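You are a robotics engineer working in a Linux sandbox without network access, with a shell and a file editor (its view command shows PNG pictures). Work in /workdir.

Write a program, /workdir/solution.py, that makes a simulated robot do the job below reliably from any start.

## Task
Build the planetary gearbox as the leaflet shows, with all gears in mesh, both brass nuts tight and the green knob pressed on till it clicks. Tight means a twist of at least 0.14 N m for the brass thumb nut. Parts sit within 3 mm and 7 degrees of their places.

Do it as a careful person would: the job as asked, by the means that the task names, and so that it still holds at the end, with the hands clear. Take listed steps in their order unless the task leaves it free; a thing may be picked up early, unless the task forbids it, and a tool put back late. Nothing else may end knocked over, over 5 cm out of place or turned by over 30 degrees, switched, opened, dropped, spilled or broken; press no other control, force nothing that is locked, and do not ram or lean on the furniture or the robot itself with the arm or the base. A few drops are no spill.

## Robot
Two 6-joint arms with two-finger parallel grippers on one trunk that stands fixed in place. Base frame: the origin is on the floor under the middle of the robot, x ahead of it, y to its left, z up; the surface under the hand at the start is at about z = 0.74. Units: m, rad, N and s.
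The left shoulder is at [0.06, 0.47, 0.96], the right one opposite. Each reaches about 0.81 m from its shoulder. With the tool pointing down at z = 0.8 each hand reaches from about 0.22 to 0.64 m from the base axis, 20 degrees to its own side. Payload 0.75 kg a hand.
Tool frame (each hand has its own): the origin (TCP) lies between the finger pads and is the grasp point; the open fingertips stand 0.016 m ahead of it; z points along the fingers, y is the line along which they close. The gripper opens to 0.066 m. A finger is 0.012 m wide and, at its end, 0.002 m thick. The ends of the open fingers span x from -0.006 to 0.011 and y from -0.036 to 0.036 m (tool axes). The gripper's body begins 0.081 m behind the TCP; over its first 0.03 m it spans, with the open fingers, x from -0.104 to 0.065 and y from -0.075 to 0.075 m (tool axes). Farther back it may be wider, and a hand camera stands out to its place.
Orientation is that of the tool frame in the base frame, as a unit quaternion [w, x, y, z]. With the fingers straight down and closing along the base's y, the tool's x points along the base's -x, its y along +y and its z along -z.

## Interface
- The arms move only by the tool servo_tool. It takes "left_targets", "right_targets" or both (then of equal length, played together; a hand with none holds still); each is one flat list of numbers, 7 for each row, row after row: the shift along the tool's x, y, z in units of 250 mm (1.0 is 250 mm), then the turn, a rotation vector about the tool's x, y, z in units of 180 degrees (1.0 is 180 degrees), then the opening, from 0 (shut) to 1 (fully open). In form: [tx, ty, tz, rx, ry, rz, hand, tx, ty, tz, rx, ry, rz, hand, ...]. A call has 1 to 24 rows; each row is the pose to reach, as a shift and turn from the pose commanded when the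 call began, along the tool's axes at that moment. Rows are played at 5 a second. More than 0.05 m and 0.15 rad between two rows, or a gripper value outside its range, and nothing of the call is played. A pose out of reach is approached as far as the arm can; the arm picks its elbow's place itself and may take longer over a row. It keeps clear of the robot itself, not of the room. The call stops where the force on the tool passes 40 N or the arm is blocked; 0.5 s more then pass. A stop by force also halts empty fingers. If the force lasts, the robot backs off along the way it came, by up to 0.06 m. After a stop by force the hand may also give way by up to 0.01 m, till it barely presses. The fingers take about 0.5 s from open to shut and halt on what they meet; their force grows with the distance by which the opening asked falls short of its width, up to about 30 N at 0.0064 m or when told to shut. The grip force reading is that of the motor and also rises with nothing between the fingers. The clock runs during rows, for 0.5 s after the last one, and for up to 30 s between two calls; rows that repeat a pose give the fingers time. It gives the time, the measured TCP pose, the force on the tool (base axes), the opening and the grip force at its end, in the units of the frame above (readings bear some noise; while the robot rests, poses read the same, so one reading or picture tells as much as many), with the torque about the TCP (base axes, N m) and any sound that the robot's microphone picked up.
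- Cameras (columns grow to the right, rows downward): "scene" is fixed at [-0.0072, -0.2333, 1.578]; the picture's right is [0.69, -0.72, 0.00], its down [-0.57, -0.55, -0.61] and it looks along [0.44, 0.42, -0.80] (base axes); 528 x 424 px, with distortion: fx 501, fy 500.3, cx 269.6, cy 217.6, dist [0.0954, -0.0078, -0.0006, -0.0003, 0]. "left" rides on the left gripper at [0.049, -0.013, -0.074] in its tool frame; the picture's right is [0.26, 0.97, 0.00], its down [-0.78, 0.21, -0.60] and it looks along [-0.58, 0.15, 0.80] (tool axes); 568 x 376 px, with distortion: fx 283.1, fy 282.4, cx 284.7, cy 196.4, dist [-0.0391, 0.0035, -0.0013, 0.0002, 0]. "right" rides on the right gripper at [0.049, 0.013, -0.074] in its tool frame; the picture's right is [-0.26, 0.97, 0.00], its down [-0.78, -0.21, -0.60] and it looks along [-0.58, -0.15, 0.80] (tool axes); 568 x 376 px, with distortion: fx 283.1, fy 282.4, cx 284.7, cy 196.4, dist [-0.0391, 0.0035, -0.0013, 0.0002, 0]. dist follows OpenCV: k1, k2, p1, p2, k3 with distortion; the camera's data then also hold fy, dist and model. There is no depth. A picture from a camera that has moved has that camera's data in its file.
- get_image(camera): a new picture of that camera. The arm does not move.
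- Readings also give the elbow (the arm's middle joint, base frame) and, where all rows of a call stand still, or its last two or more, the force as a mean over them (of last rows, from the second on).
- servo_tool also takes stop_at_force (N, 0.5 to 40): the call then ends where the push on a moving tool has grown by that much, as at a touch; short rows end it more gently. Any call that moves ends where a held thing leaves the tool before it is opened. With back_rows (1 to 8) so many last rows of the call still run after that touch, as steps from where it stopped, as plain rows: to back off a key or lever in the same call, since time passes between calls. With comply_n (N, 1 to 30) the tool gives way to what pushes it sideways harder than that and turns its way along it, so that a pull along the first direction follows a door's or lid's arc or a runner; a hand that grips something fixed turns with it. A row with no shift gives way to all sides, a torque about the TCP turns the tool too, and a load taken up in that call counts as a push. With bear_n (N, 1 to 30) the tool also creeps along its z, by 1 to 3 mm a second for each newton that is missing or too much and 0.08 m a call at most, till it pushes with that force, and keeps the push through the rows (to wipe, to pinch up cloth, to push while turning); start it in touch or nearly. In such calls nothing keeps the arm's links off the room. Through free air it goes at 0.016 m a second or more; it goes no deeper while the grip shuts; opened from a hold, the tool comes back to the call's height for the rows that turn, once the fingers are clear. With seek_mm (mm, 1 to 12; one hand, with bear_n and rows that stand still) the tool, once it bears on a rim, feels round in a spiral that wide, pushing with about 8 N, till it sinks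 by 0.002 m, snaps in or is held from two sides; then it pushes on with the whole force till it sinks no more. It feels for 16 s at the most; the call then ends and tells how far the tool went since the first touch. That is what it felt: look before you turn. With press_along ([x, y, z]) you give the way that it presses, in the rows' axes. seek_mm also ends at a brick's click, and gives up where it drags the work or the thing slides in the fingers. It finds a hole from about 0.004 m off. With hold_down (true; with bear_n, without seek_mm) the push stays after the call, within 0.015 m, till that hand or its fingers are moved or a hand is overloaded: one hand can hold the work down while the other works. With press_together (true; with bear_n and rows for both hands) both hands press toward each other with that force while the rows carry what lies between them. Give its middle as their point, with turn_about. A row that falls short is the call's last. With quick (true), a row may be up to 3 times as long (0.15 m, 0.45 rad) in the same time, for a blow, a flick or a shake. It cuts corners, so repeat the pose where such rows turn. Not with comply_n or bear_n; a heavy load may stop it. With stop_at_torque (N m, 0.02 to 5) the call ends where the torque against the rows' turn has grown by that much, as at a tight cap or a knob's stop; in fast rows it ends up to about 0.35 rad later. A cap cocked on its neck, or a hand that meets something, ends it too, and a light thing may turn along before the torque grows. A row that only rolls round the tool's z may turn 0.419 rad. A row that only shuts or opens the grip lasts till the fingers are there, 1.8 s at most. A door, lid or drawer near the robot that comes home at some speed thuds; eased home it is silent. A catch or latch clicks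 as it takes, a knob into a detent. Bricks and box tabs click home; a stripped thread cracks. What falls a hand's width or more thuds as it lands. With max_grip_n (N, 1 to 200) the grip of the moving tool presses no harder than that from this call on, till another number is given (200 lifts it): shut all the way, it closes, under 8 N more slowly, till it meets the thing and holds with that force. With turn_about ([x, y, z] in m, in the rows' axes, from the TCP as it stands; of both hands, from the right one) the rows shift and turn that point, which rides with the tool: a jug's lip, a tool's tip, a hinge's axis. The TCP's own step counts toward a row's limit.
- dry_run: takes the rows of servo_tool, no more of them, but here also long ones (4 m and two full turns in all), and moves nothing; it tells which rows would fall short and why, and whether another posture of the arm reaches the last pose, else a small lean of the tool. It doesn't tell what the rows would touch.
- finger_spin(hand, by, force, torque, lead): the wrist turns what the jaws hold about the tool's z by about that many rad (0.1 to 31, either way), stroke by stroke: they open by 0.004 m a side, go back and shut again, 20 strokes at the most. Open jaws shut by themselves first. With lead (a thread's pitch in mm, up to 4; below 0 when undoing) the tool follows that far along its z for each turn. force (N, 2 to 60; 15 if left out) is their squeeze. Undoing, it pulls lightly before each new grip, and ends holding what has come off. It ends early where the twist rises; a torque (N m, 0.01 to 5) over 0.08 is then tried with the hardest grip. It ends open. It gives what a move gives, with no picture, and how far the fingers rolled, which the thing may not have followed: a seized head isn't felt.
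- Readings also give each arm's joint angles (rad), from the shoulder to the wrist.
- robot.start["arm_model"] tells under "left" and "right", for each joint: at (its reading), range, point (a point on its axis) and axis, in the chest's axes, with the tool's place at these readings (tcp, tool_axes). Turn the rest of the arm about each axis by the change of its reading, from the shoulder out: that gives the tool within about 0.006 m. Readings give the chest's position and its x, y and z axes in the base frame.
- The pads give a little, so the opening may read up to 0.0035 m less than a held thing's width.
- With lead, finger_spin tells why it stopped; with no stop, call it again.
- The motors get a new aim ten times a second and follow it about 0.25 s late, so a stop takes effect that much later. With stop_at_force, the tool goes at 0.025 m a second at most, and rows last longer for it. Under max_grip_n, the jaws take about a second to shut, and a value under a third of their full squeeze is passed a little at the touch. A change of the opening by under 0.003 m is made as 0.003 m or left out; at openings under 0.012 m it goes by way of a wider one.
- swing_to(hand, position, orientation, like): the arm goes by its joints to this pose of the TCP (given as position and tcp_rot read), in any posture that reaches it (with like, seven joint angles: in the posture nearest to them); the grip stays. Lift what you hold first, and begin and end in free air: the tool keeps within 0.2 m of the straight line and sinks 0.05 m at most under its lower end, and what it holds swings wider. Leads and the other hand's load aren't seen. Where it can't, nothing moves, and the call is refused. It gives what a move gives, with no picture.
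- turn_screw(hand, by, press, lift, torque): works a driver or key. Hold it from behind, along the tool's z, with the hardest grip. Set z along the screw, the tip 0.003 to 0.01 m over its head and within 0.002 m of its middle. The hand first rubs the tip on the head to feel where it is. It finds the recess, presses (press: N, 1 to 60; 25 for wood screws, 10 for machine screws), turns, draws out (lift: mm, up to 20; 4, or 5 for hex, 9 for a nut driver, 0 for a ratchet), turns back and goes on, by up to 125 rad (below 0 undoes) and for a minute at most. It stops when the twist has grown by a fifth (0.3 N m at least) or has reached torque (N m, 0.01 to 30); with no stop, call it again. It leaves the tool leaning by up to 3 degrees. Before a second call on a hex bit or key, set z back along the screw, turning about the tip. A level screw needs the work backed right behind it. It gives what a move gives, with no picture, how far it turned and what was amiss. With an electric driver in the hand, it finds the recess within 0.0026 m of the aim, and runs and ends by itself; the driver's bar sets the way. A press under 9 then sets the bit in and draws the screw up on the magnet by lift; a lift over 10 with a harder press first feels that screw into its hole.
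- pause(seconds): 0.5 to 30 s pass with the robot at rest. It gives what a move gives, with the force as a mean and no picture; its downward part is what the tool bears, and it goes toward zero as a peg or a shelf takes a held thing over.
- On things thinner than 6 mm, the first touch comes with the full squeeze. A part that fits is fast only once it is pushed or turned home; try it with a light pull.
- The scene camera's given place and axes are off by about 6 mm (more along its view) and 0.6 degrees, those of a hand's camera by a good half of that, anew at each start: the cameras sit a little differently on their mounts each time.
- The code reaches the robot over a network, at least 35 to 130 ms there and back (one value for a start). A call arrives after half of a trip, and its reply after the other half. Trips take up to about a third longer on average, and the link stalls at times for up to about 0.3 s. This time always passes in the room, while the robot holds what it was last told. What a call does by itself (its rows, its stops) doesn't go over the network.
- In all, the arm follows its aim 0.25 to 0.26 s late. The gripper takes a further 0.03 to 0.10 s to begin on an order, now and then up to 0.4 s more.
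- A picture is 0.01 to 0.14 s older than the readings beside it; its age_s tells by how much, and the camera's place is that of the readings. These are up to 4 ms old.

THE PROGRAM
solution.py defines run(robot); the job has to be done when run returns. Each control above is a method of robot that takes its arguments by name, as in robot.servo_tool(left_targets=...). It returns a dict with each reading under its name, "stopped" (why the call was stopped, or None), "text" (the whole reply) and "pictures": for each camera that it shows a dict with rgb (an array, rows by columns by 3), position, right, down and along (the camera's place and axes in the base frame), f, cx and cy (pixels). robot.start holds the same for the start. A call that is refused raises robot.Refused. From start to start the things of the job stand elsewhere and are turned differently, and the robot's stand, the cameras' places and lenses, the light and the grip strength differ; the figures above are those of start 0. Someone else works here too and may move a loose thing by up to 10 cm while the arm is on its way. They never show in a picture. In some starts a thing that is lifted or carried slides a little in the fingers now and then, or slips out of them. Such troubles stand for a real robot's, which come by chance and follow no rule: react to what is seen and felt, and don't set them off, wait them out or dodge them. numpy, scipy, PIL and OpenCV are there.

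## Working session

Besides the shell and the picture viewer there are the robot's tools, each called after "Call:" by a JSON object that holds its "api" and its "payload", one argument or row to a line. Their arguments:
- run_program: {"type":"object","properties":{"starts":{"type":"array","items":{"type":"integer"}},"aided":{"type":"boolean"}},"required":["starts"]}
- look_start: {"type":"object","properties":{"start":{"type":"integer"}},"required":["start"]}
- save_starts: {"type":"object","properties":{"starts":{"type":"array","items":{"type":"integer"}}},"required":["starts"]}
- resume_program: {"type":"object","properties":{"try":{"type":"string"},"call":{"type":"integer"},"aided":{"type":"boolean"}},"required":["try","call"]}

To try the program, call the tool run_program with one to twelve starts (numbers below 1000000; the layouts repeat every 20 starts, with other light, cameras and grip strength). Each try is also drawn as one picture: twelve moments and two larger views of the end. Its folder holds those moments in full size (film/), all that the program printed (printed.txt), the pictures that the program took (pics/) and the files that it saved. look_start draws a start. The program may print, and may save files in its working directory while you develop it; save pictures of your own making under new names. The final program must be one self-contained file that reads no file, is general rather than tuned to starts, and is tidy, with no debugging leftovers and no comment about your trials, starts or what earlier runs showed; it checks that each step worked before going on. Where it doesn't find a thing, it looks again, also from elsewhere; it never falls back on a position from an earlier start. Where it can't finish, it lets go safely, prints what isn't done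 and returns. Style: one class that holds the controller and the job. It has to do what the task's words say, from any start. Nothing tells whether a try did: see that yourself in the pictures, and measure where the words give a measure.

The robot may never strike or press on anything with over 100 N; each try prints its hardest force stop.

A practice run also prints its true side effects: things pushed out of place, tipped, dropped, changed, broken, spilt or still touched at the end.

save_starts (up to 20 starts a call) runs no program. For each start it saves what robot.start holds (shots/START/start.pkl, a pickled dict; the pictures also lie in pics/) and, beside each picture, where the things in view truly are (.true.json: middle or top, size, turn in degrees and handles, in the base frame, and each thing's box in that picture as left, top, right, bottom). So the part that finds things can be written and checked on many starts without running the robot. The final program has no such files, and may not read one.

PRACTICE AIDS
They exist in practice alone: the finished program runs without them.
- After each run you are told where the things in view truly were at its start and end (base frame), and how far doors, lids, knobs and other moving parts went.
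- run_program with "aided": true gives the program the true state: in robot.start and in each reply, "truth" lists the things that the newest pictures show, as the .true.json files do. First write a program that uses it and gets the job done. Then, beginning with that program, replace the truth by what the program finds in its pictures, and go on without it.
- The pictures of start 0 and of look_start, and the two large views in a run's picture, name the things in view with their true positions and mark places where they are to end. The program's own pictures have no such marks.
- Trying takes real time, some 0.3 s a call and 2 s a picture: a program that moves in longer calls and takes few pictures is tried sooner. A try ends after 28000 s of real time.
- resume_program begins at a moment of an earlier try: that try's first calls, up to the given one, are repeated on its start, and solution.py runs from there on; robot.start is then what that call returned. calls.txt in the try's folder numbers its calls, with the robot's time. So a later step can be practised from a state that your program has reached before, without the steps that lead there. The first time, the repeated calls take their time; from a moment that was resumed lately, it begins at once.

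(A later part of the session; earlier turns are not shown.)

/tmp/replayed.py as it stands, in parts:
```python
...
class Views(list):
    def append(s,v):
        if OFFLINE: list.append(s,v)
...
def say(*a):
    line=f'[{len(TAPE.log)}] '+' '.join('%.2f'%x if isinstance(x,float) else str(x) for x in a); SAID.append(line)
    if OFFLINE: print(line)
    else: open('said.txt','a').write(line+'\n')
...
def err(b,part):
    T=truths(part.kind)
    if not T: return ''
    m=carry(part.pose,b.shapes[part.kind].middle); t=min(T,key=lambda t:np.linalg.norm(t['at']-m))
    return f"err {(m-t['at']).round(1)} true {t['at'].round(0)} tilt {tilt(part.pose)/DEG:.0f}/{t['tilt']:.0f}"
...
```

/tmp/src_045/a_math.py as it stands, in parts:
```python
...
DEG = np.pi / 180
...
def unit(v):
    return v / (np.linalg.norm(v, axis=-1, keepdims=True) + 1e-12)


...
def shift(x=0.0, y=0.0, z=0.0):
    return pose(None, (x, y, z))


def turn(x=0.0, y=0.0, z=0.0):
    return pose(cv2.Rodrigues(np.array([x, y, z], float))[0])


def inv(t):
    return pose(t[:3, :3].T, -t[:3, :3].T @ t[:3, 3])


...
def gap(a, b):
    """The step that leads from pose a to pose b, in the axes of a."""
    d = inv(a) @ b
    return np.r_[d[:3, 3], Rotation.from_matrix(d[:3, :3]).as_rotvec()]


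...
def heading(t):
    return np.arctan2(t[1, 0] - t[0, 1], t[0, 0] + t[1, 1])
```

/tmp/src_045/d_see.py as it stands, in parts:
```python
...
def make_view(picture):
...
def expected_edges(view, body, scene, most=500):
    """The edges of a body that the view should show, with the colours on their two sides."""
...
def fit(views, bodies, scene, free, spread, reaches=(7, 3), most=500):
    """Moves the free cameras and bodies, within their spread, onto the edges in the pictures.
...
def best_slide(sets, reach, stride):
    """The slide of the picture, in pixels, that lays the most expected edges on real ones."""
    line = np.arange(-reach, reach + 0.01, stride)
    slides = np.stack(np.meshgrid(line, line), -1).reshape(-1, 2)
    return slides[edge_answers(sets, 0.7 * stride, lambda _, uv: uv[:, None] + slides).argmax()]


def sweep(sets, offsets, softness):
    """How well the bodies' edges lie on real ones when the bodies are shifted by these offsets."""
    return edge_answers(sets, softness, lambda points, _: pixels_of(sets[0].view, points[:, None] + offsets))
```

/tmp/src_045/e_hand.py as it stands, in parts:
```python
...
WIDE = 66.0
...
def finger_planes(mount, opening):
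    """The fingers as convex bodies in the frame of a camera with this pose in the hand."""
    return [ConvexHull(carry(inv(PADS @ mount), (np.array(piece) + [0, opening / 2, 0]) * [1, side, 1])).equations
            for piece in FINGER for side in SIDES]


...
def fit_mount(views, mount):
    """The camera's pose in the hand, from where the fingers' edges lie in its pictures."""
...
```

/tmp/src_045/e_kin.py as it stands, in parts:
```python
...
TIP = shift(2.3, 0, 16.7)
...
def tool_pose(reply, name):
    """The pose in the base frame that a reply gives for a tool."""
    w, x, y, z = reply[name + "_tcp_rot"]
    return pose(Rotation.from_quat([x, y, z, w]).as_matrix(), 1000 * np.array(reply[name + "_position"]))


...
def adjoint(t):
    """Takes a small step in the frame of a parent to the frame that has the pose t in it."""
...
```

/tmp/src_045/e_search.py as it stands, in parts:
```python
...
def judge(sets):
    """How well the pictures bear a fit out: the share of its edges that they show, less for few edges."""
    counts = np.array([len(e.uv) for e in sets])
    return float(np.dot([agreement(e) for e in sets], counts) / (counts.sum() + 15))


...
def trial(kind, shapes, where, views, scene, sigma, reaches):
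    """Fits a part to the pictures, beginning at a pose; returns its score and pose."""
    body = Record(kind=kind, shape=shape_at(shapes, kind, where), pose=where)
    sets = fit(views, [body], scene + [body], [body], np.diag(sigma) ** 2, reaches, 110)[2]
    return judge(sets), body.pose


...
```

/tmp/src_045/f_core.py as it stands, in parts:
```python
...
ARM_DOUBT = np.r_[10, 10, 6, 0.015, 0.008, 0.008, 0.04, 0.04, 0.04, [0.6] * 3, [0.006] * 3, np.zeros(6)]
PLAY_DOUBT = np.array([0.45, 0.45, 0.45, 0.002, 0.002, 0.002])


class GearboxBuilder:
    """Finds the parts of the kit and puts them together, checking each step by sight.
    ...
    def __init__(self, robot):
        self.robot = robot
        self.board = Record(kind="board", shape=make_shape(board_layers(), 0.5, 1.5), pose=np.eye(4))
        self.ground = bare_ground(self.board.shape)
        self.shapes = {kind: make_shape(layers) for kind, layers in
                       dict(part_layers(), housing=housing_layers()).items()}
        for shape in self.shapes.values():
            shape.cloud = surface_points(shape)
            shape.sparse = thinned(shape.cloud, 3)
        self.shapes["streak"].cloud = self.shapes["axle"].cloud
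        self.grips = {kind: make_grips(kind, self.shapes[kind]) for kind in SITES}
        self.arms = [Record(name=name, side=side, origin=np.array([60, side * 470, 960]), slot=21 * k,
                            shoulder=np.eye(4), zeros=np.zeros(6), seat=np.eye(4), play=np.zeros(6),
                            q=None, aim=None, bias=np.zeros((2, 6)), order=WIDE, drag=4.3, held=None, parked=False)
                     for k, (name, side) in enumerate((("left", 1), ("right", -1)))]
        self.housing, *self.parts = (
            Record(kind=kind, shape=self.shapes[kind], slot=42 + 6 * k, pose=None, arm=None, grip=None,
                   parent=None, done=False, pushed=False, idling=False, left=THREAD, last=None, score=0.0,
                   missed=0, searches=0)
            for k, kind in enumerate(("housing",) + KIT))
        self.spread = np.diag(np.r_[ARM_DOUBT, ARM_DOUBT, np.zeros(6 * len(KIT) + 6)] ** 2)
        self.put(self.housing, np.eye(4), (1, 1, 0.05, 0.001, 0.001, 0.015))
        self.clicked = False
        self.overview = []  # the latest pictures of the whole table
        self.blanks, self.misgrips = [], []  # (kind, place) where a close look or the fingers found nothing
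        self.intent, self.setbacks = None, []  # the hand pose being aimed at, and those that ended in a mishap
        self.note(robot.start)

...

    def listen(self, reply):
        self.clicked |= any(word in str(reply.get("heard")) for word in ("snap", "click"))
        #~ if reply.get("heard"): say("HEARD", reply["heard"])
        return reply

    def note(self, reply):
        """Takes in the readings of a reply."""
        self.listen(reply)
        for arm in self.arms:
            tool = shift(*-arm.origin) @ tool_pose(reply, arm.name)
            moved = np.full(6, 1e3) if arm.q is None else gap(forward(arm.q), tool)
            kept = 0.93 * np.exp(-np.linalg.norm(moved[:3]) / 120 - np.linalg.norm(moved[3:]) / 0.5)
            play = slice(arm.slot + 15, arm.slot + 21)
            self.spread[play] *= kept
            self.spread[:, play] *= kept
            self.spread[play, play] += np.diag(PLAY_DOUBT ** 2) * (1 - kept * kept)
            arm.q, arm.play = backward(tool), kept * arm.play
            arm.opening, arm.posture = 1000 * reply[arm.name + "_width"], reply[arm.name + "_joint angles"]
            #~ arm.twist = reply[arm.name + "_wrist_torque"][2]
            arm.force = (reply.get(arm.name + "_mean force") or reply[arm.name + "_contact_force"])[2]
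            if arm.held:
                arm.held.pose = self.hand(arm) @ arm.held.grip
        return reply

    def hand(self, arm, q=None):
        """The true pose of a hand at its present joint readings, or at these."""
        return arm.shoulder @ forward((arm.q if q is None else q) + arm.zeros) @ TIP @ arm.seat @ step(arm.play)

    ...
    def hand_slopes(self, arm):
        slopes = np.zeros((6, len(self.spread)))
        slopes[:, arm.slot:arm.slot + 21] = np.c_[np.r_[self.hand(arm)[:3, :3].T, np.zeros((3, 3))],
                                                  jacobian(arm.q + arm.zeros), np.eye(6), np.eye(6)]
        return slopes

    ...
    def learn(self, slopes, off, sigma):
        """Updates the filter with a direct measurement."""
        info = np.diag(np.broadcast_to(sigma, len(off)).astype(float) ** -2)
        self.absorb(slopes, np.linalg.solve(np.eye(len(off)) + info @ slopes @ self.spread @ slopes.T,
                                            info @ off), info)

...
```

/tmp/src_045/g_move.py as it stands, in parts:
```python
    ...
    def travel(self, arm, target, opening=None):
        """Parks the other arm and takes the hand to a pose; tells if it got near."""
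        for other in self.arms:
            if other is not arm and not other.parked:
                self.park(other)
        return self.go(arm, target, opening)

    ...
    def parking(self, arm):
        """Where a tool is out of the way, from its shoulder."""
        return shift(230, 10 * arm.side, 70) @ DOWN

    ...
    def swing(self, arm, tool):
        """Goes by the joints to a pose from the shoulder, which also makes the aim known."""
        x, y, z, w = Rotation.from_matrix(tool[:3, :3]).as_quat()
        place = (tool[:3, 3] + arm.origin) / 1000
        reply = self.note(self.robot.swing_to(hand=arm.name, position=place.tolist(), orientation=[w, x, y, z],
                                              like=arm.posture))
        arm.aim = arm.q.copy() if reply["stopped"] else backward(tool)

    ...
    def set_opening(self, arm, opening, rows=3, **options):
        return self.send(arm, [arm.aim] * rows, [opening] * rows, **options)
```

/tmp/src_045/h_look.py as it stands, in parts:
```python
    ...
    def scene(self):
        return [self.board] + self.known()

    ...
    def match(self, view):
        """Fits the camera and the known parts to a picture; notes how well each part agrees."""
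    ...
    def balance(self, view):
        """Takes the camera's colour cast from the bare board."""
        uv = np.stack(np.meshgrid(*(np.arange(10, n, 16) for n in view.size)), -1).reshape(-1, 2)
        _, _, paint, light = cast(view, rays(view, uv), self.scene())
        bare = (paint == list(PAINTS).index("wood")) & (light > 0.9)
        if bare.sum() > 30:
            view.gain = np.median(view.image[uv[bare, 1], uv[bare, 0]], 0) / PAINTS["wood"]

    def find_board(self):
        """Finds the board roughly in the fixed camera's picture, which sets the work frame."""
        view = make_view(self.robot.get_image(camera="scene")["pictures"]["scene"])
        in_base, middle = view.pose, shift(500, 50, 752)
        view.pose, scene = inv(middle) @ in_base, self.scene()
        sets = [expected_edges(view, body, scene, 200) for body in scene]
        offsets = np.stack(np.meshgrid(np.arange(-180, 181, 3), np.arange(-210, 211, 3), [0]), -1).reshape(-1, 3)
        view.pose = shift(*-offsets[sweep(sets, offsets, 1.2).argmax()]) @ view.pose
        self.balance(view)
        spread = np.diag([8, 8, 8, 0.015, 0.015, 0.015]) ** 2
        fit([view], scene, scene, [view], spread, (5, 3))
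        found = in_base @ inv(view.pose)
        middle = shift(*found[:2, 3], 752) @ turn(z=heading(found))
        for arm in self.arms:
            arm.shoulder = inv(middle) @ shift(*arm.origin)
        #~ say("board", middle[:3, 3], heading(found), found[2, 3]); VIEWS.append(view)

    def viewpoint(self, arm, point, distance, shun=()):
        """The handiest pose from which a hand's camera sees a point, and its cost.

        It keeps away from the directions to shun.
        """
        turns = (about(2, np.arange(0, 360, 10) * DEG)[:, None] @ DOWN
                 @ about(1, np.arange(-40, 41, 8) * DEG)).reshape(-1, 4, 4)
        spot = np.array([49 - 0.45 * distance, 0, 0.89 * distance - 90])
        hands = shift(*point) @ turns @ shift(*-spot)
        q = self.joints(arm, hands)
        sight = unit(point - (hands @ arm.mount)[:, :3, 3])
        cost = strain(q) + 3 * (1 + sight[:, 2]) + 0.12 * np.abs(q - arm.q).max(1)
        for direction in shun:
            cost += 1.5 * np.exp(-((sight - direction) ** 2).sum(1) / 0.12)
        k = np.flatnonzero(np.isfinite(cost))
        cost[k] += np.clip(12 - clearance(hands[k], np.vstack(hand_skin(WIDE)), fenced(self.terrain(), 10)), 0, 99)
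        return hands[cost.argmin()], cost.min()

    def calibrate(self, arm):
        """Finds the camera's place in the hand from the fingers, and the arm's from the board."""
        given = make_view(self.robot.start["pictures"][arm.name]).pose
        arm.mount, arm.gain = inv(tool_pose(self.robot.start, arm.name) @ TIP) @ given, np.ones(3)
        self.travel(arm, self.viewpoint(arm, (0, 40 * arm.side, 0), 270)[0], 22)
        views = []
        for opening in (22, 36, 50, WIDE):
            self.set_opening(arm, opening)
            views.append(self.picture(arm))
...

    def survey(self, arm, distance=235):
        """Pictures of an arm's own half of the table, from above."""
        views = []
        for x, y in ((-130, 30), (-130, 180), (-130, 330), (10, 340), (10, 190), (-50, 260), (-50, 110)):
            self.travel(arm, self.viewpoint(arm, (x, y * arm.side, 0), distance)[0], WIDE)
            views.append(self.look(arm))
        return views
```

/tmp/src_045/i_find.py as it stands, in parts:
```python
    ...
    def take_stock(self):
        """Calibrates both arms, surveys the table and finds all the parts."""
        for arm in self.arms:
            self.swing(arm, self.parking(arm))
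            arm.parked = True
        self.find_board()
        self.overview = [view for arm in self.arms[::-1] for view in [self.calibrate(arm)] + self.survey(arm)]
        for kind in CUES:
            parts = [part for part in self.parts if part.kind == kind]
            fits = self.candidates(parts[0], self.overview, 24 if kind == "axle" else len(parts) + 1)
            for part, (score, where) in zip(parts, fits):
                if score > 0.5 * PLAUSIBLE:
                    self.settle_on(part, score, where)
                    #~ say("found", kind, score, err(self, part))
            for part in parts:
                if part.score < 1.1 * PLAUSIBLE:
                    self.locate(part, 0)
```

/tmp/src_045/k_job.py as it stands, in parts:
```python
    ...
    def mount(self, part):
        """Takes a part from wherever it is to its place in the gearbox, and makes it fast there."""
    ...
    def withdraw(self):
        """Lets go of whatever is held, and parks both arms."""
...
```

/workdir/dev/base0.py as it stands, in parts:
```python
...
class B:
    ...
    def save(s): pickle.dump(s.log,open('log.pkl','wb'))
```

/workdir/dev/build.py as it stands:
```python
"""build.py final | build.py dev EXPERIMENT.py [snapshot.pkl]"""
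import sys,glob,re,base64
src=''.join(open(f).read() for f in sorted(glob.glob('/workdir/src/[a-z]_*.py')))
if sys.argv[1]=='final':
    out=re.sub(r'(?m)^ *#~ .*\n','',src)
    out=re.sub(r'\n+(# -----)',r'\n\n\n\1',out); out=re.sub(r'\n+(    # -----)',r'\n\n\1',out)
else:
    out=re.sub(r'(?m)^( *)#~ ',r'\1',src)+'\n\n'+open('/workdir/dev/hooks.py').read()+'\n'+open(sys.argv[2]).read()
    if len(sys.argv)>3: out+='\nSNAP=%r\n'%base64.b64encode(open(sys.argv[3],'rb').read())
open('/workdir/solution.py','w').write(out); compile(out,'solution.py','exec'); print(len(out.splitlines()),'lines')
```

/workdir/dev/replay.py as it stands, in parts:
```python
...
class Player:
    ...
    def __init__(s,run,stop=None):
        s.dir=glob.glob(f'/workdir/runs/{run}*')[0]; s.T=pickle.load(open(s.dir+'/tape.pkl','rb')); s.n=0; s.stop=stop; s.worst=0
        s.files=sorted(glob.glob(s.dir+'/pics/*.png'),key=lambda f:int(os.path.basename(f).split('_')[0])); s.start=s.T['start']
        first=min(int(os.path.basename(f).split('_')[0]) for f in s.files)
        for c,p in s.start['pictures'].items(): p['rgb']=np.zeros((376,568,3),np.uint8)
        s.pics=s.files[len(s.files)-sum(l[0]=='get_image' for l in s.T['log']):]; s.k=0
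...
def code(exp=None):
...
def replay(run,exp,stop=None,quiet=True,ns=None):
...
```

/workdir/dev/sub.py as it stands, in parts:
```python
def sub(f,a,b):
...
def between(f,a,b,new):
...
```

```bash
cd /workdir; cat > dev/t41.py <<'E'
from replay import *
import time
ns=code(); globals().update({k:v for k,v in ns.items() if k not in('run','print','draw')})
class R: start=pickle.load(open('runs/010_start100/tape.pkl','rb'))['start']
b=GearboxBuilder(R)
def load(f):
    d=json.load(open(f[:-3]+'json')); d['rgb']=cv2.imread(f)[:,:,::-1]; return d
def truth(n):
    T=json.load(open(f'shots/{n%20}/pics/000_scene.true.json')); T=T if isinstance(T,list) else T.get('things',T)
    return 1000*np.array([t for t in T if 'board' in t['name']][0]['centre'][:2])
def sight(pic):
    view=make_view(pic)
    in_base, middle = view.pose, shift(500, 50, 752)
    view.pose, scene = inv(middle) @ in_base, b.scene()
    sets = [expected_edges(view, body, scene, 200) for body in scene]
    offsets = np.stack(np.meshgrid(np.arange(-180, 181, 3), np.arange(-210, 211, 3), [0]), -1).reshape(-1, 3)
    a=sweep(sets, offsets, 1.2); o=offsets[a.argmax()]; second=a[np.linalg.norm(offsets-o,axis=1)>25].max()
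    view.pose = shift(*-o) @ view.pose
    b.balance(view)
    sets=fit([view], scene, scene, [view], np.diag([8, 8, 8, 0.015, 0.015, 0.015]) ** 2, (5, 3))[2]
    found = in_base @ inv(view.pose)
    return found, judge(sets), a.max(), second
if __name__=='__main__':
  seen=set()
  for d in sorted(glob.glob('runs/*'))[::-1]+sorted(glob.glob('shots/*')):
    n=int(re.search(r'(\d+)$',d).group(1))
    if n in seen or not os.path.exists(d+'/pics/000_scene.png') or (d.startswith('runs') and not os.path.exists(d+'/pics/003_scene.png')): continue
    seen.add(n); s=load(d+'/pics/000_scene.png'); P=[s]
    if d.startswith('runs'):
        p=load(d+'/pics/003_scene.png'); P+=[p,dict(p,rgb=np.maximum(p['rgb'],s['rgb']))]
    line=f'{n:4d}'
    for pic in P:
        f,sc,a,a2=sight(pic); e=np.linalg.norm(f[:2,3]-truth(n)); line+=f' | err {e:4.0f}{"!" if e>35 else " "} sc {sc:.2f} pk {a:.2f}/{a2:.2f} h {heading(f)/DEG:4.1f}'
    print(line,flush=True)
E
PYTHONPATH=dev:$PYTHONPATH python dev/t41.py 2>&1 | tee /tmp/t41.txt | cut -c1-150
```

```text
 207 | err   18  sc 0.64 pk 0.37/0.15 h  0.4 | err  213! sc 0.04 pk 0.05/0.04 h  0.2 | err   18  sc 0.59 pk 0.34/0.15 h  0.4
 206 | err   11  sc 0.68 pk 0.36/0.14 h  0.4 | err   11  sc 0.68 pk 0.35/0.15 h  0.4 | err   11  sc 0.68 pk 0.36/0.15 h  0.4
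 205 | err    9  sc 0.66 pk 0.37/0.13 h  0.1 | err    8  sc 0.49 pk 0.27/0.09 h  0.1 | err    9  sc 0.65 pk 0.37/0.13 h  0.1
 204 | err    8  sc 0.62 pk 0.30/0.14 h  0.2 | err    9  sc 0.19 pk 0.19/0.10 h  0.1 | err    8  sc 0.64 pk 0.31/0.14 h  0.1
 203 | err    7  sc 0.52 pk 0.28/0.13 h -0.0 | err    7  sc 0.26 pk 0.21/0.12 h -0.0 | err    7  sc 0.53 pk 0.28/0.14 h -0.0
 202 | err    3  sc 0.39 pk 0.20/0.10 h -0.1 | err    3  sc 0.68 pk 0.34/0.14 h -0.0 | err    3  sc 0.66 pk 0.32/0.14 h -0.0
 201 | err    9  sc 0.62 pk 0.37/0.14 h -0.4 | err    9  sc 0.51 pk 0.30/0.10 h -0.4 | err    9  sc 0.62 pk 0.38/0.14 h -0.4
 200 | err    5  sc 0.68 pk 0.33/0.17 h  0.3 | err    4  sc 0.39 pk 0.19/0.10 h  0.2 | err    5  sc 0.68 pk 0.34/0.15 h  0.3
 169 | err   13  sc 0.62 pk 0.29/0.12 h -0.1 | err   13  sc 0.67 pk 0.33/0.11 h  0.0 | err   13  sc 0.67 pk 0.33/0.11 h  0.0
 164 | err   10  sc 0.55 pk 0.33/0.14 h  0.1 | err   10  sc 0.66 pk 0.41/0.16 h  0.2 | err   10  sc 0.66 pk 0.41/0.16 h  0.1
 163 | err   10  sc 0.69 pk 0.32/0.12 h -0.2 | err   10  sc 0.14 pk 0.15/0.07 h -0.1 | err   11  sc 0.66 pk 0.29/0.12 h -0.2
 162 | err   15  sc 0.63 pk 0.33/0.14 h  0.0 | err   15  sc 0.61 pk 0.33/0.14 h  0.0 | err   15  sc 0.63 pk 0.34/0.14 h  0.0
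 154 | err    9  sc 0.51 pk 0.27/0.12 h  0.3 | err    9  sc 0.59 pk 0.31/0.11 h  0.1 | err    9  sc 0.64 pk 0.36/0.13 h  0.2
 152 | err    9  sc 0.46 pk 0.22/0.09 h  0.2 | err    9  sc 0.66 pk 0.32/0.14 h  0.3 | err    9  sc 0.64 pk 0.30/0.14 h  0.3
 151 | err   10  sc 0.61 pk 0.37/0.14 h  0.1 | err   10  sc 0.36 pk 0.22/0.09 h  0.0 | err   10  sc 0.59 pk 0.35/0.13 h  0.1
 127 | err   21  sc 0.71 pk 0.39/0.15 h  0.1 | err   21  sc 0.71 pk 0.39/0.15 h  0.1 | err   21  sc 0.71 pk 0.40/0.15 h  0.1
 155 | err    5  sc 0.68 pk 0.35/0.17 h -0.2 | err    5  sc 0.63 pk 0.32/0.11 h -0.2 | err    5  sc 0.68 pk 0.35/0.17 h -0.2
 153 | err    2  sc 0.54 pk 0.27/0.12 h -0.1 | err    2  sc 0.70 pk 0.36/0.17 h -0.1 | err    2  sc 0.70 pk 0.37/0.17 h -0.1
 149 | err    8  sc 0.66 pk 0.32/0.12 h -0.0 | err    9  sc 0.55 pk 0.26/0.11 h  0.0 | err    8  sc 0.66 pk 0.32/0.12 h  0.0
 146 | err    7  sc 0.61 pk 0.30/0.14 h -0.1 | err    4  sc 0.14 pk 0.08/0.06 h -0.3 | err    7  sc 0.61 pk 0.30/0.14 h -0.1
 142 | err   21  sc 0.66 pk 0.31/0.11 h  1.0 | err   21  sc 0.24 pk 0.14/0.10 h  1.0 | err   21  sc 0.64 pk 0.30/0.11 h  1.0
 139 | err   10  sc 0.66 pk 0.24/0.12 h  0.4 | err   11  sc 0.53 pk 0.21/0.11 h  0.4 | err   10  sc 0.66 pk 0.24/0.12 h  0.5
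 130 | err   12  sc 0.64 pk 0.33/0.15 h  0.2 | err   12  sc 0.44 pk 0.22/0.10 h  0.1 | err   12  sc 0.64 pk 0.33/0.15 h  0.1
 135 | err    9  sc 0.71 pk 0.36/0.16 h -0.3 | err    8  sc 0.38 pk 0.21/0.12 h -0.2 | err    9  sc 0.67 pk 0.35/0.15 h -0.3
 129 | err    2  sc 0.67 pk 0.29/0.11 h  0.6 | err    3  sc 0.21 pk 0.17/0.08 h  0.6 | err    2  sc 0.64 pk 0.27/0.11 h  0.6
 126 | err   10  sc 0.67 pk 0.33/0.10 h -0.1 | err   10  sc 0.68 pk 0.33/0.10 h -0.1 | err   10  sc 0.67 pk 0.34/0.10 h -0.1
 123 | err    2  sc 0.66 pk 0.33/0.15 h -0.0 | err    2  sc 0.62 pk 0.34/0.16 h -0.0 | err    3  sc 0.69 pk 0.37/0.17 h  0.0
 122 | err   10  sc 0.61 pk 0.32/0.10 h -0.0 | err   11  sc 0.41 pk 0.20/0.09 h  0.0 | err   10  sc 0.60 pk 0.31/0.11 h  0.0
 119 | err    4  sc 0.66 pk 0.35/0.16 h  0.3 | err    4  sc 0.64 pk 0.34/0.15 h  0.3 | err    4  sc 0.66 pk 0.36/0.16 h  0.3
 128 | err    4  sc 0.62 pk 0.34/0.15 h  0.3 | err    4  sc 0.13 pk 0.09/0.06 h  0.0 | err    4  sc 0.62 pk 0.34/0.15 h  0.2
 125 | err   14  sc 0.66 pk 0.35/0.14 h  0.3 | err   14  sc 0.70 pk 0.38/0.16 h  0.3 | err   14  sc 0.70 pk 0.38/0.16 h  0.3
 120 | err   19  sc 0.63 pk 0.36/0.13 h -0.5 | err   20  sc 0.55 pk 0.31/0.11 h -0.6 | err   19  sc 0.63 pk 0.36/0.13 h -0.5
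 118 | err   18  sc 0.57 pk 0.31/0.12 h  0.4 | err   18  sc 0.66 pk 0.35/0.12 h  0.4 | err   18  sc 0.64 pk 0.35/0.12 h  0.4
 117 | err    8  sc 0.68 pk 0.30/0.14 h  0.4 | err    9  sc 0.31 pk 0.13/0.08 h  0.4 | err    8  sc 0.68 pk 0.30/0.13 h  0.4
 116 | err   11  sc 0.57 pk 0.25/0.12 h  0.2 | err   12  sc 0.49 pk 0.21/0.09 h  0.2 | err   11  sc 0.57 pk 0.25/0.13 h  0.2
 114 | err    6  sc 0.59 pk 0.31/0.14 h  0.5 | err    6  sc 0.67 pk 0.35/0.15 h  0.5 | err    6  sc 0.67 pk 0.35/0.15 h  0.5
 101 | err    3  sc 0.68 pk 0.39/0.15 h  0.1 | err    4  sc 0.38 pk 0.22/0.10 h  0.1 | err    3  sc 0.65 pk 0.38/0.15 h  0.1
 115 | err   15  sc 0.66 pk 0.36/0.15 h  0.2 | err   15  sc 0.68 pk 0.37/0.16 h  0.2 | err   15  sc 0.68 pk 0.37/0.16 h  0.2
 113 | err   10  sc 0.58 pk 0.27/0.12 h  0.1 | err   10  sc 0.66 pk 0.33/0.14 h  0.1 | err   10  sc 0.66 pk 0.33/0.14 h  0.1
 112 | err    9  sc 0.62 pk 0.29/0.16 h  0.5 | err    9  sc 0.40 pk 0.25/0.11 h  0.6 | err    9  sc 0.69 pk 0.35/0.16 h  0.5
 111 | err   12  sc 0.67 pk 0.35/0.13 h  0.3 | err   11  sc 0.65 pk 0.34/0.11 h  0.3 | err   11  sc 0.68 pk 0.36/0.13 h  0.3
 110 | err   10  sc 0.64 pk 0.39/0.14 h  0.1 | err    8  sc 0.58 pk 0.32/0.11 h -0.0 | err   10  sc 0.64 pk 0.39/0.14 h  0.1
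 103 | err    3  sc 0.63 pk 0.34/0.12 h  0.3 | err    2  sc 0.39 pk 0.20/0.07 h  0.2 | err    3  sc 0.61 pk 0.34/0.12 h  0.3
 109 | err    5  sc 0.42 pk 0.24/0.13 h -0.2 | err    6  sc 0.63 pk 0.36/0.16 h -0.1 | err    5  sc 0.64 pk 0.38/0.16 h -0.2
 107 | err    6  sc 0.68 pk 0.34/0.12 h -0.5 | err    6  sc 0.73 pk 0.38/0.13 h -0.5 | err    6  sc 0.73 pk 0.38/0.14 h -0.5
 106 | err    6  sc 0.68 pk 0.37/0.12 h -0.2 | err    6  sc 0.67 pk 0.37/0.12 h -0.2 | err    6  sc 0.67 pk 0.37/0.12 h -0.2
 104 | err   16  sc 0.58 pk 0.32/0.13 h -0.3 | err   17  sc 0.67 pk 0.40/0.14 h -0.4 | err   17  sc 0.68 pk 0.40/0.14 h -0.4
 102 | err   17  sc 0.66 pk 0.30/0.14 h  0.1 | err   16  sc 0.08 pk 0.05/0.05 h  0.2 | err   17  sc 0.66 pk 0.29/0.14 h  0.1
 108 | err   11  sc 0.63 pk 0.34/0.13 h  0.0 | err   11  sc 0.54 pk 0.28/0.09 h  0.0 | err   11  sc 0.63 pk 0.34/0.12 h  0.0
 105 | err   10  sc 0.66 pk 0.28/0.13 h -0.0 | err   10  sc 0.43 pk 0.17/0.07 h -0.0 | err   10  sc 0.63 pk 0.28/0.14 h -0.0
 100 | err   17  sc 0.35 pk 0.15/0.11 h  0.2 | err   17  sc 0.65 pk 0.35/0.14 h  0.1 | err   17  sc 0.60 pk 0.33/0.13 h  0.1
   9 | err   10  sc 0.32 pk 0.16/0.08 h  0.3 | err   11  sc 0.61 pk 0.30/0.12 h  0.3 | err   11  sc 0.64 pk 0.32/0.13 h  0.3
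   2 | err    7  sc 0.57 pk 0.28/0.09 h -0.4 | err    7  sc 0.68 pk 0.33/0.11 h -0.4 | err    7  sc 0.68 pk 0.33/0.11 h -0.4
  13 | err    8  sc 0.63 pk 0.31/0.10 h  0.2 | err    8  sc 0.43 pk 0.20/0.09 h  0.2 | err    8  sc 0.62 pk 0.31/0.10 h  0.2
  16 | err    6  sc 0.61 pk 0.31/0.12 h -0.2 | err    6  sc 0.60 pk 0.31/0.13 h -0.2 | err    6  sc 0.62 pk 0.32/0.13 h -0.3
   1 | err   14  sc 0.67 pk 0.33/0.15 h -0.1 | err   14  sc 0.64 pk 0.32/0.14 h -0.0 | err   14  sc 0.68 pk 0.34/0.15 h -0.0
   0 | err   22  sc 0.45 pk 0.24/0.12 h  0.2
  10 | err   19  sc 0.64 pk 0.34/0.15 h  0.3
  11 | err    8  sc 0.65 pk 0.37/0.15 h  0.0
  12 | err   16  sc 0.42 pk 0.21/0.12 h  0.3
  14 | err   12  sc 0.62 pk 0.33/0.13 h  0.1
  15 | err   30  sc 0.62 pk 0.34/0.18 h -0.2
  17 | err    7  sc 0.63 pk 0.30/0.12 h -0.1
  18 | err    2  sc 0.64 pk 0.32/0.12 h -0.1
  19 | err   18  sc 0.62 pk 0.33/0.13 h  0.4
   3 | err    4  sc 0.65 pk 0.34/0.14 h -0.1
 300 | err    1  sc 0.60 pk 0.31/0.14 h -0.3
 301 | err    6  sc 0.65 pk 0.38/0.13 h -0.2
 302 | err    3  sc 0.69 pk 0.33/0.13 h  0.1
 303 | err    4  sc 0.63 pk 0.32/0.12 h  0.2
 304 | err   13  sc 0.49 pk 0.27/0.12 h  0.2
 305 | err   13  sc 0.39 pk 0.18/0.09 h -0.3
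 306 | err    7  sc 0.70 pk 0.33/0.13 h -0.3
 307 | err   10  sc 0.68 pk 0.36/0.15 h -0.1
 308 | err    2  sc 0.59 pk 0.30/0.14 h  0.0
 309 | err    8  sc 0.60 pk 0.29/0.12 h -0.1
 310 | err   15  sc 0.69 pk 0.35/0.15 h -0.1
 311 | err   10  sc 0.58 pk 0.30/0.15 h  0.1
 312 | err    9  sc 0.67 pk 0.36/0.13 h -0.0
 313 | err    8  sc 0.68 pk 0.29/0.11 h  0.3
 314 | err   13  sc 0.56 pk 0.27/0.09 h -0.5
 315 | err    6  sc 0.66 pk 0.33/0.15 h -0.3
 316 | err   15  sc 0.62 pk 0.31/0.11 h  0.1
 317 | err    6  sc 0.48 pk 0.19/0.12 h -0.4
 318 | err   14  sc 0.31 pk 0.12/0.08 h  0.8
 319 | err    9  sc 0.61 pk 0.29/0.15 h  0.2
   4 | err    3  sc 0.66 pk 0.30/0.14 h  0.1
   5 | err   16  sc 0.69 pk 0.39/0.14 h  0.6
   6 | err    4  sc 0.61 pk 0.27/0.13 h  0.5
   7 | err   13  sc 0.72 pk 0.36/0.15 h  0.1
   8 | err   13  sc 0.64 pk 0.33/0.14 h -0.0
```

```bash
cd /workdir; PYTHONPATH=dev:$PYTHONPATH python - <<'E'
from sub import *
between('h_look.py','    def find_board(self)','    def viewpoint(self','''    def sight_board(self, view):
        """Fits the board to a picture of the fixed camera; returns the score and its pose in the base frame."""
        in_base, scene = view.pose, self.scene()
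        view.pose = inv(BENCH) @ in_base
        sets = [expected_edges(view, body, scene, 200) for body in scene]
        offsets = np.stack(np.meshgrid(np.arange(-180, 181, 3), np.arange(-210, 211, 3), [0]), -1).reshape(-1, 3)
        view.pose = shift(*-offsets[sweep(sets, offsets, 1.2).argmax()]) @ view.pose
        self.balance(view)
        sets = fit([view], scene, scene, [view], np.diag([8, 8, 8, 0.015, 0.015, 0.015]) ** 2, (5, 3))[2]
        return judge(sets), in_base @ inv(view.pose)

    def find_board(self):
        """Finds the board roughly with the fixed camera, which sets the work frame.

        The dark arms hide some of it, so each pixel is taken at its brightest over several postures.
        """
        brightest = self.robot.start["pictures"]["scene"]["rgb"]
        for waist, least in ((0, 0.35), (-0.9, 0.3), (0.4, 0.25), (0, 0.15)):
            for arm in self.arms:
                self.swing(arm, turn(z=waist * arm.side) @ self.parking(arm))
                arm.parked = not waist
            picture = self.robot.get_image(camera="scene")["pictures"]["scene"]
            brightest = np.maximum(brightest, picture["rgb"])
            score, found = self.sight_board(make_view(dict(picture, rgb=brightest)))
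            #~ say("board", found[:3, 3], heading(found), score)
            if score > least:
                middle = shift(*found[:2, 3], BENCH[2, 3]) @ turn(z=heading(found))
                for arm in self.arms:
                    arm.shoulder = inv(middle) @ shift(*arm.origin)
                return
        raise RuntimeError("the kit board is nowhere to be seen")

''')
between('h_look.py','    def calibrate(self','    def survey(self','''    def orient(self, view):
        """Fits a hand's camera to the board from a rough pose, and takes its colour cast; returns the score."""
        guess, scene, trials = view.pose, self.scene(), []
        self.balance(view)
        for roll in (-5, -2, 2, 5):
            view.pose = guess @ turn(z=roll * DEG)
            slide = best_slide([expected_edges(view, body, scene, 200) for body in scene], 78, 3)
            view.pose = view.pose @ turn(slide[1] / view.focal[1], -slide[0] / view.focal[0])
            for reaches, most in (((12, 6), 6), ((4,), 4)):
                sets = fit([view], scene, scene, [view], np.diag([most] * 3 + [most / 150] * 3) ** 2, reaches, 200)[2]
            trials.append((judge(sets), view.pose))
        score, view.pose = max(trials, key=lambda trial: trial[0])
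        self.balance(view)
        #~ say("orient", view.arm.name, [round(t[0], 2) for t in trials], gap(guess, view.pose) * [1, 1, 1, 57, 57, 57], view.gain)
        return score

    def calibrate(self, arm):
        """Finds the camera's place in the hand from the fingers, and the arm's from the board."""
        given = make_view(self.robot.start["pictures"][arm.name]).pose
        arm.mount, arm.gain = inv(tool_pose(self.robot.start, arm.name) @ TIP) @ given, np.ones(3)
        self.travel(arm, self.viewpoint(arm, (0, 40 * arm.side, 0), 270)[0], 22)
        views = []
        for opening in (22, 36, 50, WIDE):
            self.set_opening(arm, opening)
            views.append(self.picture(arm))
        arm.mount = fit_mount(views, arm.mount)
        #~ say("mount", arm.mount[:3, 3])
        view = views[-1]
        view.pose, view.fingers = self.hand(arm) @ arm.mount, finger_planes(arm.mount, view.opening)
        others = [((0, 0, 0), 340), ((-60, 70 * arm.side, 0), 300), ((0, 0, 0), 240)]
        while self.orient(view) < 0.2 + 0.04 * len(others):
            if not others:
                raise RuntimeError(f"the {arm.name} hand's camera does not show the board")
            self.travel(arm, self.viewpoint(arm, *others.pop(0))[0], WIDE)
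            view = self.picture(arm)
        arm.gain = view.gain
        for _ in range(2):
            self.learn(adjoint(arm.mount) @ self.hand_slopes(arm), gap(self.hand(arm) @ arm.mount, view.pose),
                       np.repeat([3, 0.015], 3))
        return self.match(view)

''')
sub('i_find.py','''        for arm in self.arms:
            self.swing(arm, self.parking(arm))
            arm.parked = True
        self.find_board()
''','''        self.find_board()
''')
sub('f_core.py','''PLAY_DOUBT = ''','''BENCH = shift(500, 50, 752)  # the middle of the area in which the board is sought, in the base frame
PLAY_DOUBT = ''')
sub('f_core.py','''BENCH = shift(500, 50, 752)  # the middle of the area in which the board is sought, in the base frame
PLAY_DOUBT = np.array([0.45, 0.45, 0.45, 0.002, 0.002, 0.002])
''','''PLAY_DOUBT = np.array([0.45, 0.45, 0.45, 0.002, 0.002, 0.002])
BENCH = shift(500, 50, 752)  # the middle of the area in which the board is sought, in the base frame
''')
sub('f_core.py','''        self.arms = [Record(name=name, side=side, origin=np.array([60, side * 470, 960]), slot=21 * k,
                            shoulder=np.eye(4), zeros=np.zeros(6), seat=np.eye(4), play=np.zeros(6),
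''','''        self.arms = [Record(name=name, side=side, origin=np.array([60, side * 470, 960]), slot=21 * k,
                            zeros=np.zeros(6), seat=np.eye(4), play=np.zeros(6),
''')
sub('f_core.py','''        self.housing, *self.parts = (''','''        self.set_frame(BENCH)
        self.housing, *self.parts = (''')
sub('f_core.py','''    def listen(self, reply):''','''    def set_frame(self, frame):
        """Takes the work frame to have this pose in the base frame."""
        for arm in self.arms:
            arm.shoulder = inv(frame) @ shift(*arm.origin)

    def listen(self, reply):''')
sub('h_look.py','''                middle = shift(*found[:2, 3], BENCH[2, 3]) @ turn(z=heading(found))
                for arm in self.arms:
                    arm.shoulder = inv(middle) @ shift(*arm.origin)
                return
''','''                return self.set_frame(shift(*found[:2, 3], BENCH[2, 3]) @ turn(z=heading(found)))
''')
sub('dev/replay.py',"p['rgb']=np.zeros((376,568,3),np.uint8)","f=s.dir+f'/pics/000_{c}.png'; p['rgb']=cv2.imread(f)[:,:,::-1] if os.path.exists(f) else np.zeros((376,568,3),np.uint8)")
E
cat > dev/t42.py <<'E'
from replay import *
import time
ns=code(); ns['OFFLINE']=True; ns['print']=lambda *a:None
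globals().update({k:v for k,v in ns.items() if k not in('run','print','draw')})
seen=set(); rng=np.random.default_rng(0)
for d in sorted(glob.glob('runs/0[34]*'))[::-1]:
    n=int(re.search(r'(\d+)$',d).group(1))
    if n in seen or not os.path.exists(d+'/tape.pkl'): continue
    T=pickle.load(open(d+'/tape.pkl','rb'))
    if T.get('snap'): continue
    seen.add(n)
    if len(seen)>int(sys.argv[1]): break
    P=Player(os.path.basename(d)); ns['TAPE']=ns['Tape'](P); b=GearboxBuilder(ns['TAPE']); real=b.orient; line=[f'{n:4d}']
    def spy(view):
        g=view.pose; t=time.time(); out=[]
        for off in (shift(*rng.choice([-1,1],2)*(110,130)),shift(*(35*unit(rng.normal(size=2))))):
            view.pose=off@g; out.append((real(view),view.pose)); view.gain=np.ones(3)
        view.pose=g; s=real(view)
        line.append(f'{view.arm.name} {s:.2f} far {out[0][0]:.2f} e{np.linalg.norm(gap(out[0][1],view.pose)[:3]):4.0f} near {out[1][0]:.2f} e{np.linalg.norm(gap(out[1][1],view.pose)[:3]):4.0f} {(time.time()-t)/3:.1f}s |')
        return s
    b.orient=spy
    try:
        b.find_board()
        for arm in b.arms[::-1]:
            b.calibrate(arm)
            if arm.side<0: b.survey(arm)
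    except End as e: line.append(str(e))
    print(*line,flush=True)
E
PYTHONPATH=dev:$PYTHONPATH timeout 560 python dev/t42.py 26
```

```text
 169 right 0.73 far 0.06 e 197 near 0.73 e   0 0.5s | left 0.72 far 0.09 e 182 near 0.71 e   0 0.5s |
 164 right 0.72 far 0.06 e 151 near 0.72 e   0 0.5s | left 0.74 far 0.07 e 171 near 0.73 e   0 0.5s |
 163 right 0.76 far 0.06 e 179 near 0.75 e   0 0.5s | left 0.72 far 0.06 e 163 near 0.72 e   0 0.5s |
 162 right 0.74 far 0.07 e 154 near 0.74 e   0 0.5s | left 0.73 far 0.10 e 157 near 0.72 e   0 0.5s |
 154 right 0.63 far 0.09 e 187 near 0.45 e   9 0.5s | left 0.73 far 0.08 e 173 near 0.72 e   0 0.5s |
 152 right 0.76 far 0.08 e 198 near 0.74 e   0 0.5s | left 0.77 far 0.09 e 178 near 0.76 e   0 0.5s |
 151 right 0.69 far 0.08 e 162 near 0.69 e   0 0.5s | left 0.69 far 0.09 e 179 near 0.70 e   0 0.5s |
 127 right 0.76 far 0.02 e 190 near 0.74 e   0 0.5s | left 0.74 far 0.07 e 166 near 0.72 e   1 0.5s |
 155 right 0.71 far 0.10 e 191 near 0.71 e   0 0.5s | left 0.74 far 0.10 e 171 near 0.75 e   0 0.6s |
 153 right 0.74 far 0.12 e 177 near 0.74 e   0 0.5s | left 0.69 far 0.10 e 164 near 0.69 e   0 0.5s |
 149 right 0.73 far 0.09 e 175 near 0.73 e   0 0.5s | left 0.72 far 0.12 e 143 near 0.71 e   0 0.6s |
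 146 right 0.62 far 0.27 e 167 near 0.16 e  25 0.5s | diverged at 31: swing_to for servo_tool
 142 right 0.75 far 0.10 e 169 near 0.75 e   0 0.5s | left 0.72 far 0.07 e 176 near 0.71 e   0 0.6s |
 139 right 0.74 far 0.10 e 179 near 0.70 e   1 0.6s | left 0.70 far 0.07 e 190 near 0.70 e   0 0.6s |
 130 right 0.73 far 0.05 e 186 near 0.74 e   0 0.5s | left 0.77 far 0.05 e 193 near 0.77 e   0 0.6s |
 135 right 0.64 far 0.05 e 178 near 0.64 e   0 0.6s | left 0.72 far 0.06 e 151 near 0.72 e   0 0.6s |
 129 right 0.68 far 0.07 e 195 near 0.69 e   0 0.5s | diverged at 31: swing_to for servo_tool
 126 right 0.67 far 0.10 e 186 near 0.46 e  10 0.6s | left 0.72 far 0.06 e 160 near 0.72 e   0 0.5s |
 123 right 0.73 far 0.05 e 154 near 0.73 e   0 0.5s | left 0.73 far 0.08 e 169 near 0.73 e   0 0.6s |
 122 right 0.75 far 0.08 e 177 near 0.75 e   0 0.5s | left 0.71 far 0.09 e 162 near 0.71 e   0 0.5s |
 119 right 0.72 far 0.05 e 179 near 0.72 e   0 0.5s | left 0.71 far 0.09 e 189 near 0.71 e   0 0.5s |
 128 right 0.70 far 0.13 e 159 near 0.63 e   2 0.5s | left 0.67 far 0.06 e 173 near 0.66 e   0 0.5s |
 125 right 0.68 far 0.11 e 150 near 0.68 e   0 0.5s | left 0.72 far 0.09 e 156 near 0.72 e   0 0.5s |
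 120 right 0.72 far 0.06 e 169 near 0.72 e   0 0.5s | left 0.76 far 0.07 e 176 near 0.76 e   0 0.5s |
 118 right 0.71 far 0.08 e 177 near 0.71 e   0 0.5s | left 0.74 far 0.07 e 205 near 0.74 e   0 0.5s |
 117 right 0.76 far 0.13 e 149 near 0.77 e   0 0.5s | left 0.74 far 0.07 e 183 near 0.75 e   0 0.5s |
```

```bash
cd /workdir; PYTHONPATH=dev:$PYTHONPATH python - <<'E'
from sub import *
sub('h_look.py','''        for roll in (-5, -2, 2, 5):
            view.pose = guess @ turn(z=roll * DEG)
''','''        for roll in (-5, -2, 2, 5, 0, 0):
            view.pose = guess @ turn(z=roll * DEG) if roll else max(trials, key=lambda trial: trial[0])[1]
''')
sub('h_look.py','''        """Fits a hand's camera to the board from a rough pose, and takes its colour cast; returns the score."""
''','''        """Fits a hand's camera to the board from a rough pose, and takes its colour cast; returns the score.

        It begins at several rolls about the line of sight, and then refines the best fit.
        """
''')
sub('h_look.py','0.2 + 0.04 * len(others)','0.3 + 0.06 * len(others)')
E
sed -i 's/if len(seen)>int(sys.argv\[1\]): break/if n not in (154,146,126,128,169,135): continue/' dev/t42.py; PYTHONPATH=dev:$PYTHONPATH timeout 560 python dev/t42.py 26
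python - <<'E'
from PIL import Image
import glob,os
W=Image.new('RGB',(4*480,4*318)); i=0
for d in sorted(glob.glob('runs/045_start20[0-6]')):
    fs=sorted(glob.glob(d+'/pics/*.png'),key=lambda f:int(os.path.basename(f).split('_')[0]))[-2:]
    for f in fs:
        im=Image.open(f).convert('RGB'); W.paste(im.resize((480,318)),(i%4*480,i//4*318)); i+=1
W.save('v/a.png')
E
```

```text
 169 right 0.73 far 0.09 e 202 near 0.73 e   0 0.7s | left 0.72 far 0.10 e 194 near 0.71 e   0 0.8s |
 154 right 0.63 far 0.08 e 164 near 0.63 e   0 0.6s | left 0.73 far 0.15 e 177 near 0.72 e   0 0.6s |
 146 right 0.62 far 0.10 e 182 near 0.62 e   0 0.8s | diverged at 31: swing_to for servo_tool
 135 right 0.64 far 0.10 e 168 near 0.64 e   0 0.8s | left 0.72 far 0.11 e 176 near 0.72 e   0 0.8s |
 126 right 0.67 far 0.12 e 174 near 0.67 e   0 0.8s | left 0.73 far 0.19 e 185 near 0.73 e   0 0.8s |
 128 right 0.71 far 0.25 e  95 near 0.71 e   0 0.9s | left 0.67 far 0.12 e 180 near 0.67 e   0 0.8s |
```

View /workdir/v/a.png

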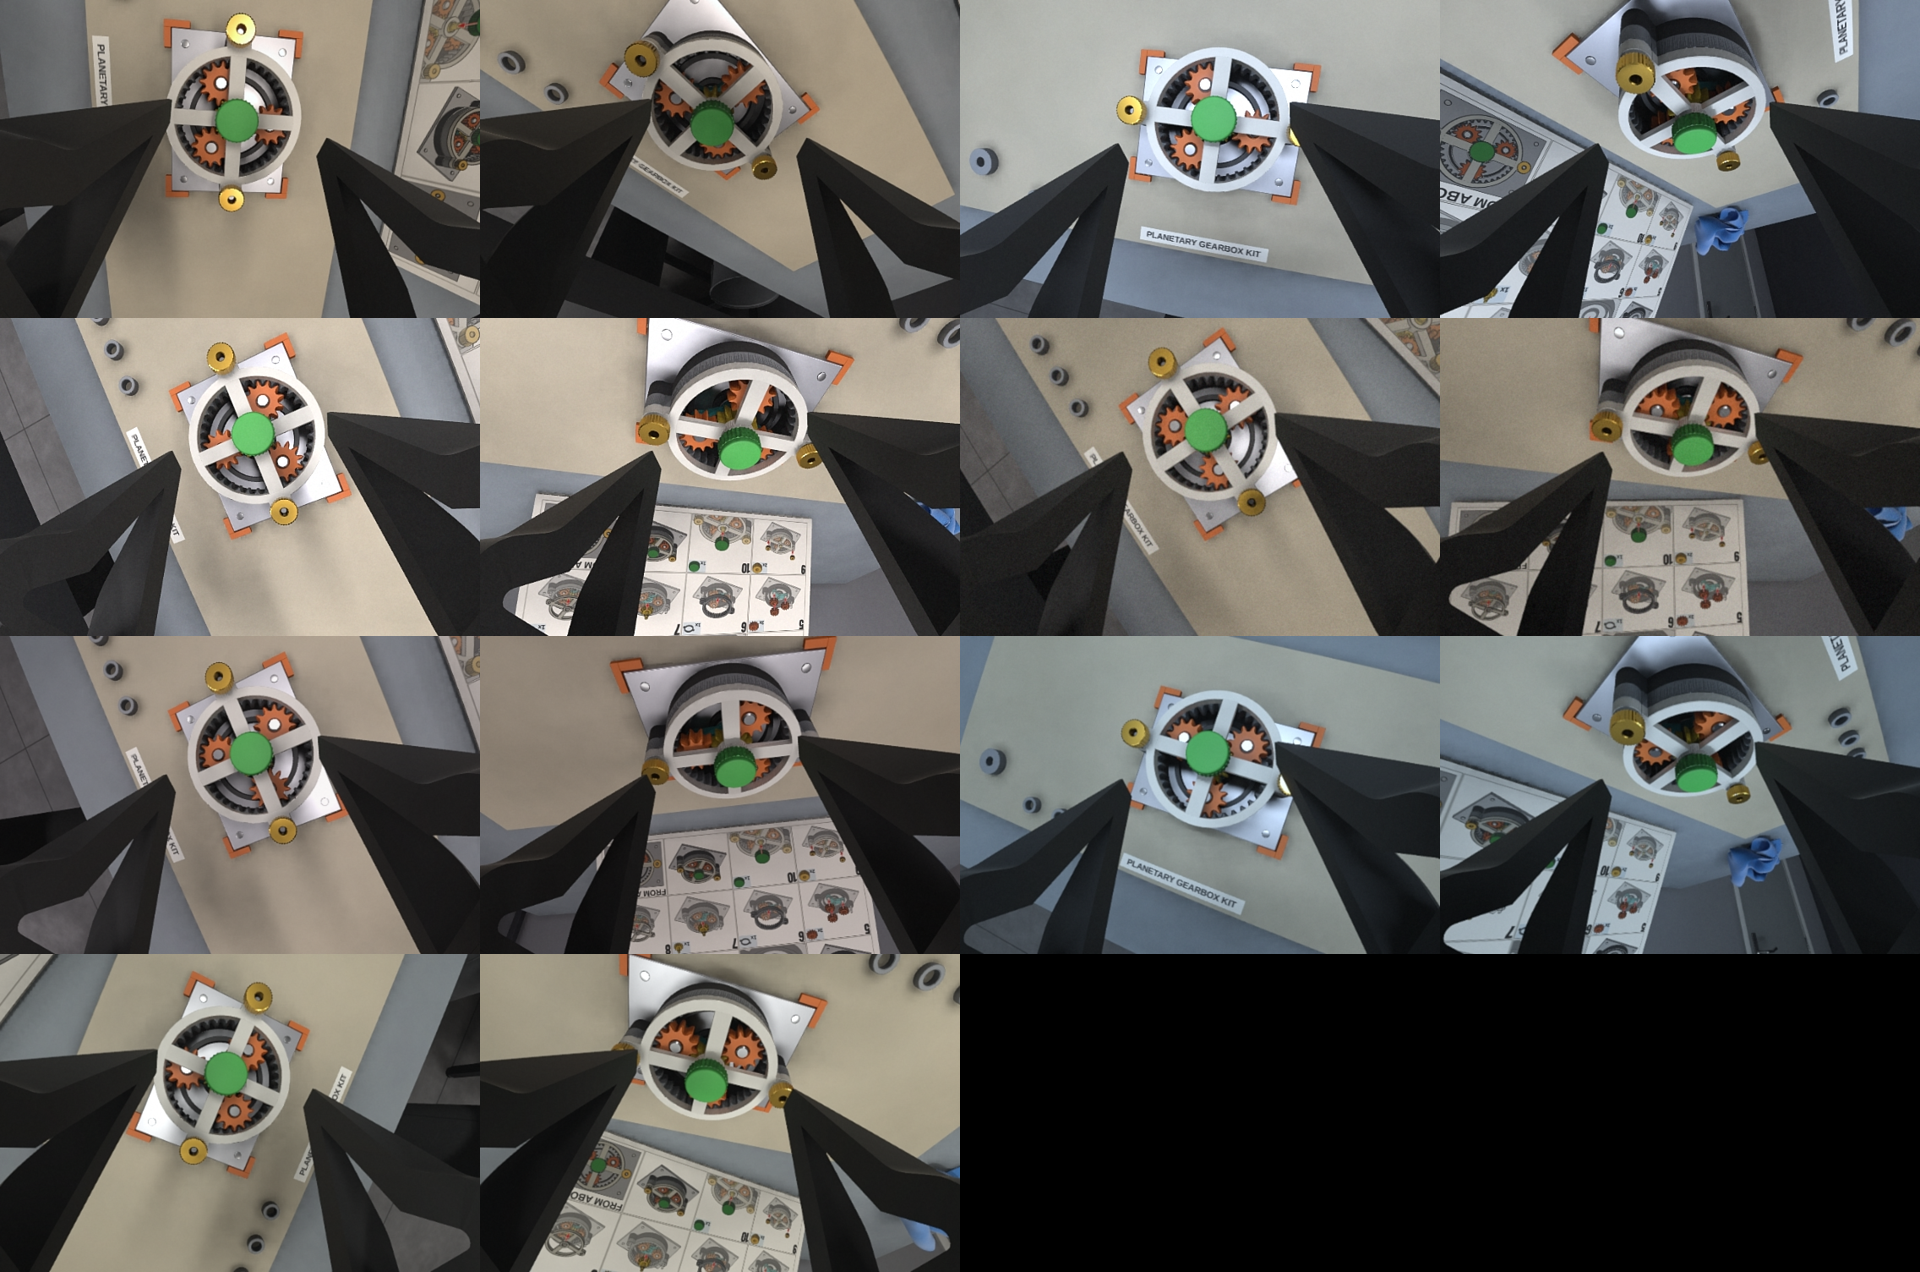

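```bash
cd /workdir; cat > dev/e_start.py <<'E'
def experiment(b):
    force=int(1000*b.robot.start['left_position'][0]*10)%3==0
    if force:
        say('FORCED RELOOK'); s0,o0=b.sight_board,b.orient; n=[0,0]
        def s(v):
            sc,f=s0(v); n[0]+=1; say('real score',sc); return (sc if n[0]>2 else 0.0),f
        def o(v):
            sc=o0(v); n[1]+=1; return sc if n[1] in(4,6) else 0.0
        b.sight_board,b.orient=s,o
    b.take_stock()
    for p in b.parts: say('STOCK',p.kind,p.score,'none' if p.pose is None else err(b,p))
    b.withdraw()
E
python dev/build.py dev dev/e_start.py
```

```text
2518 lines
```

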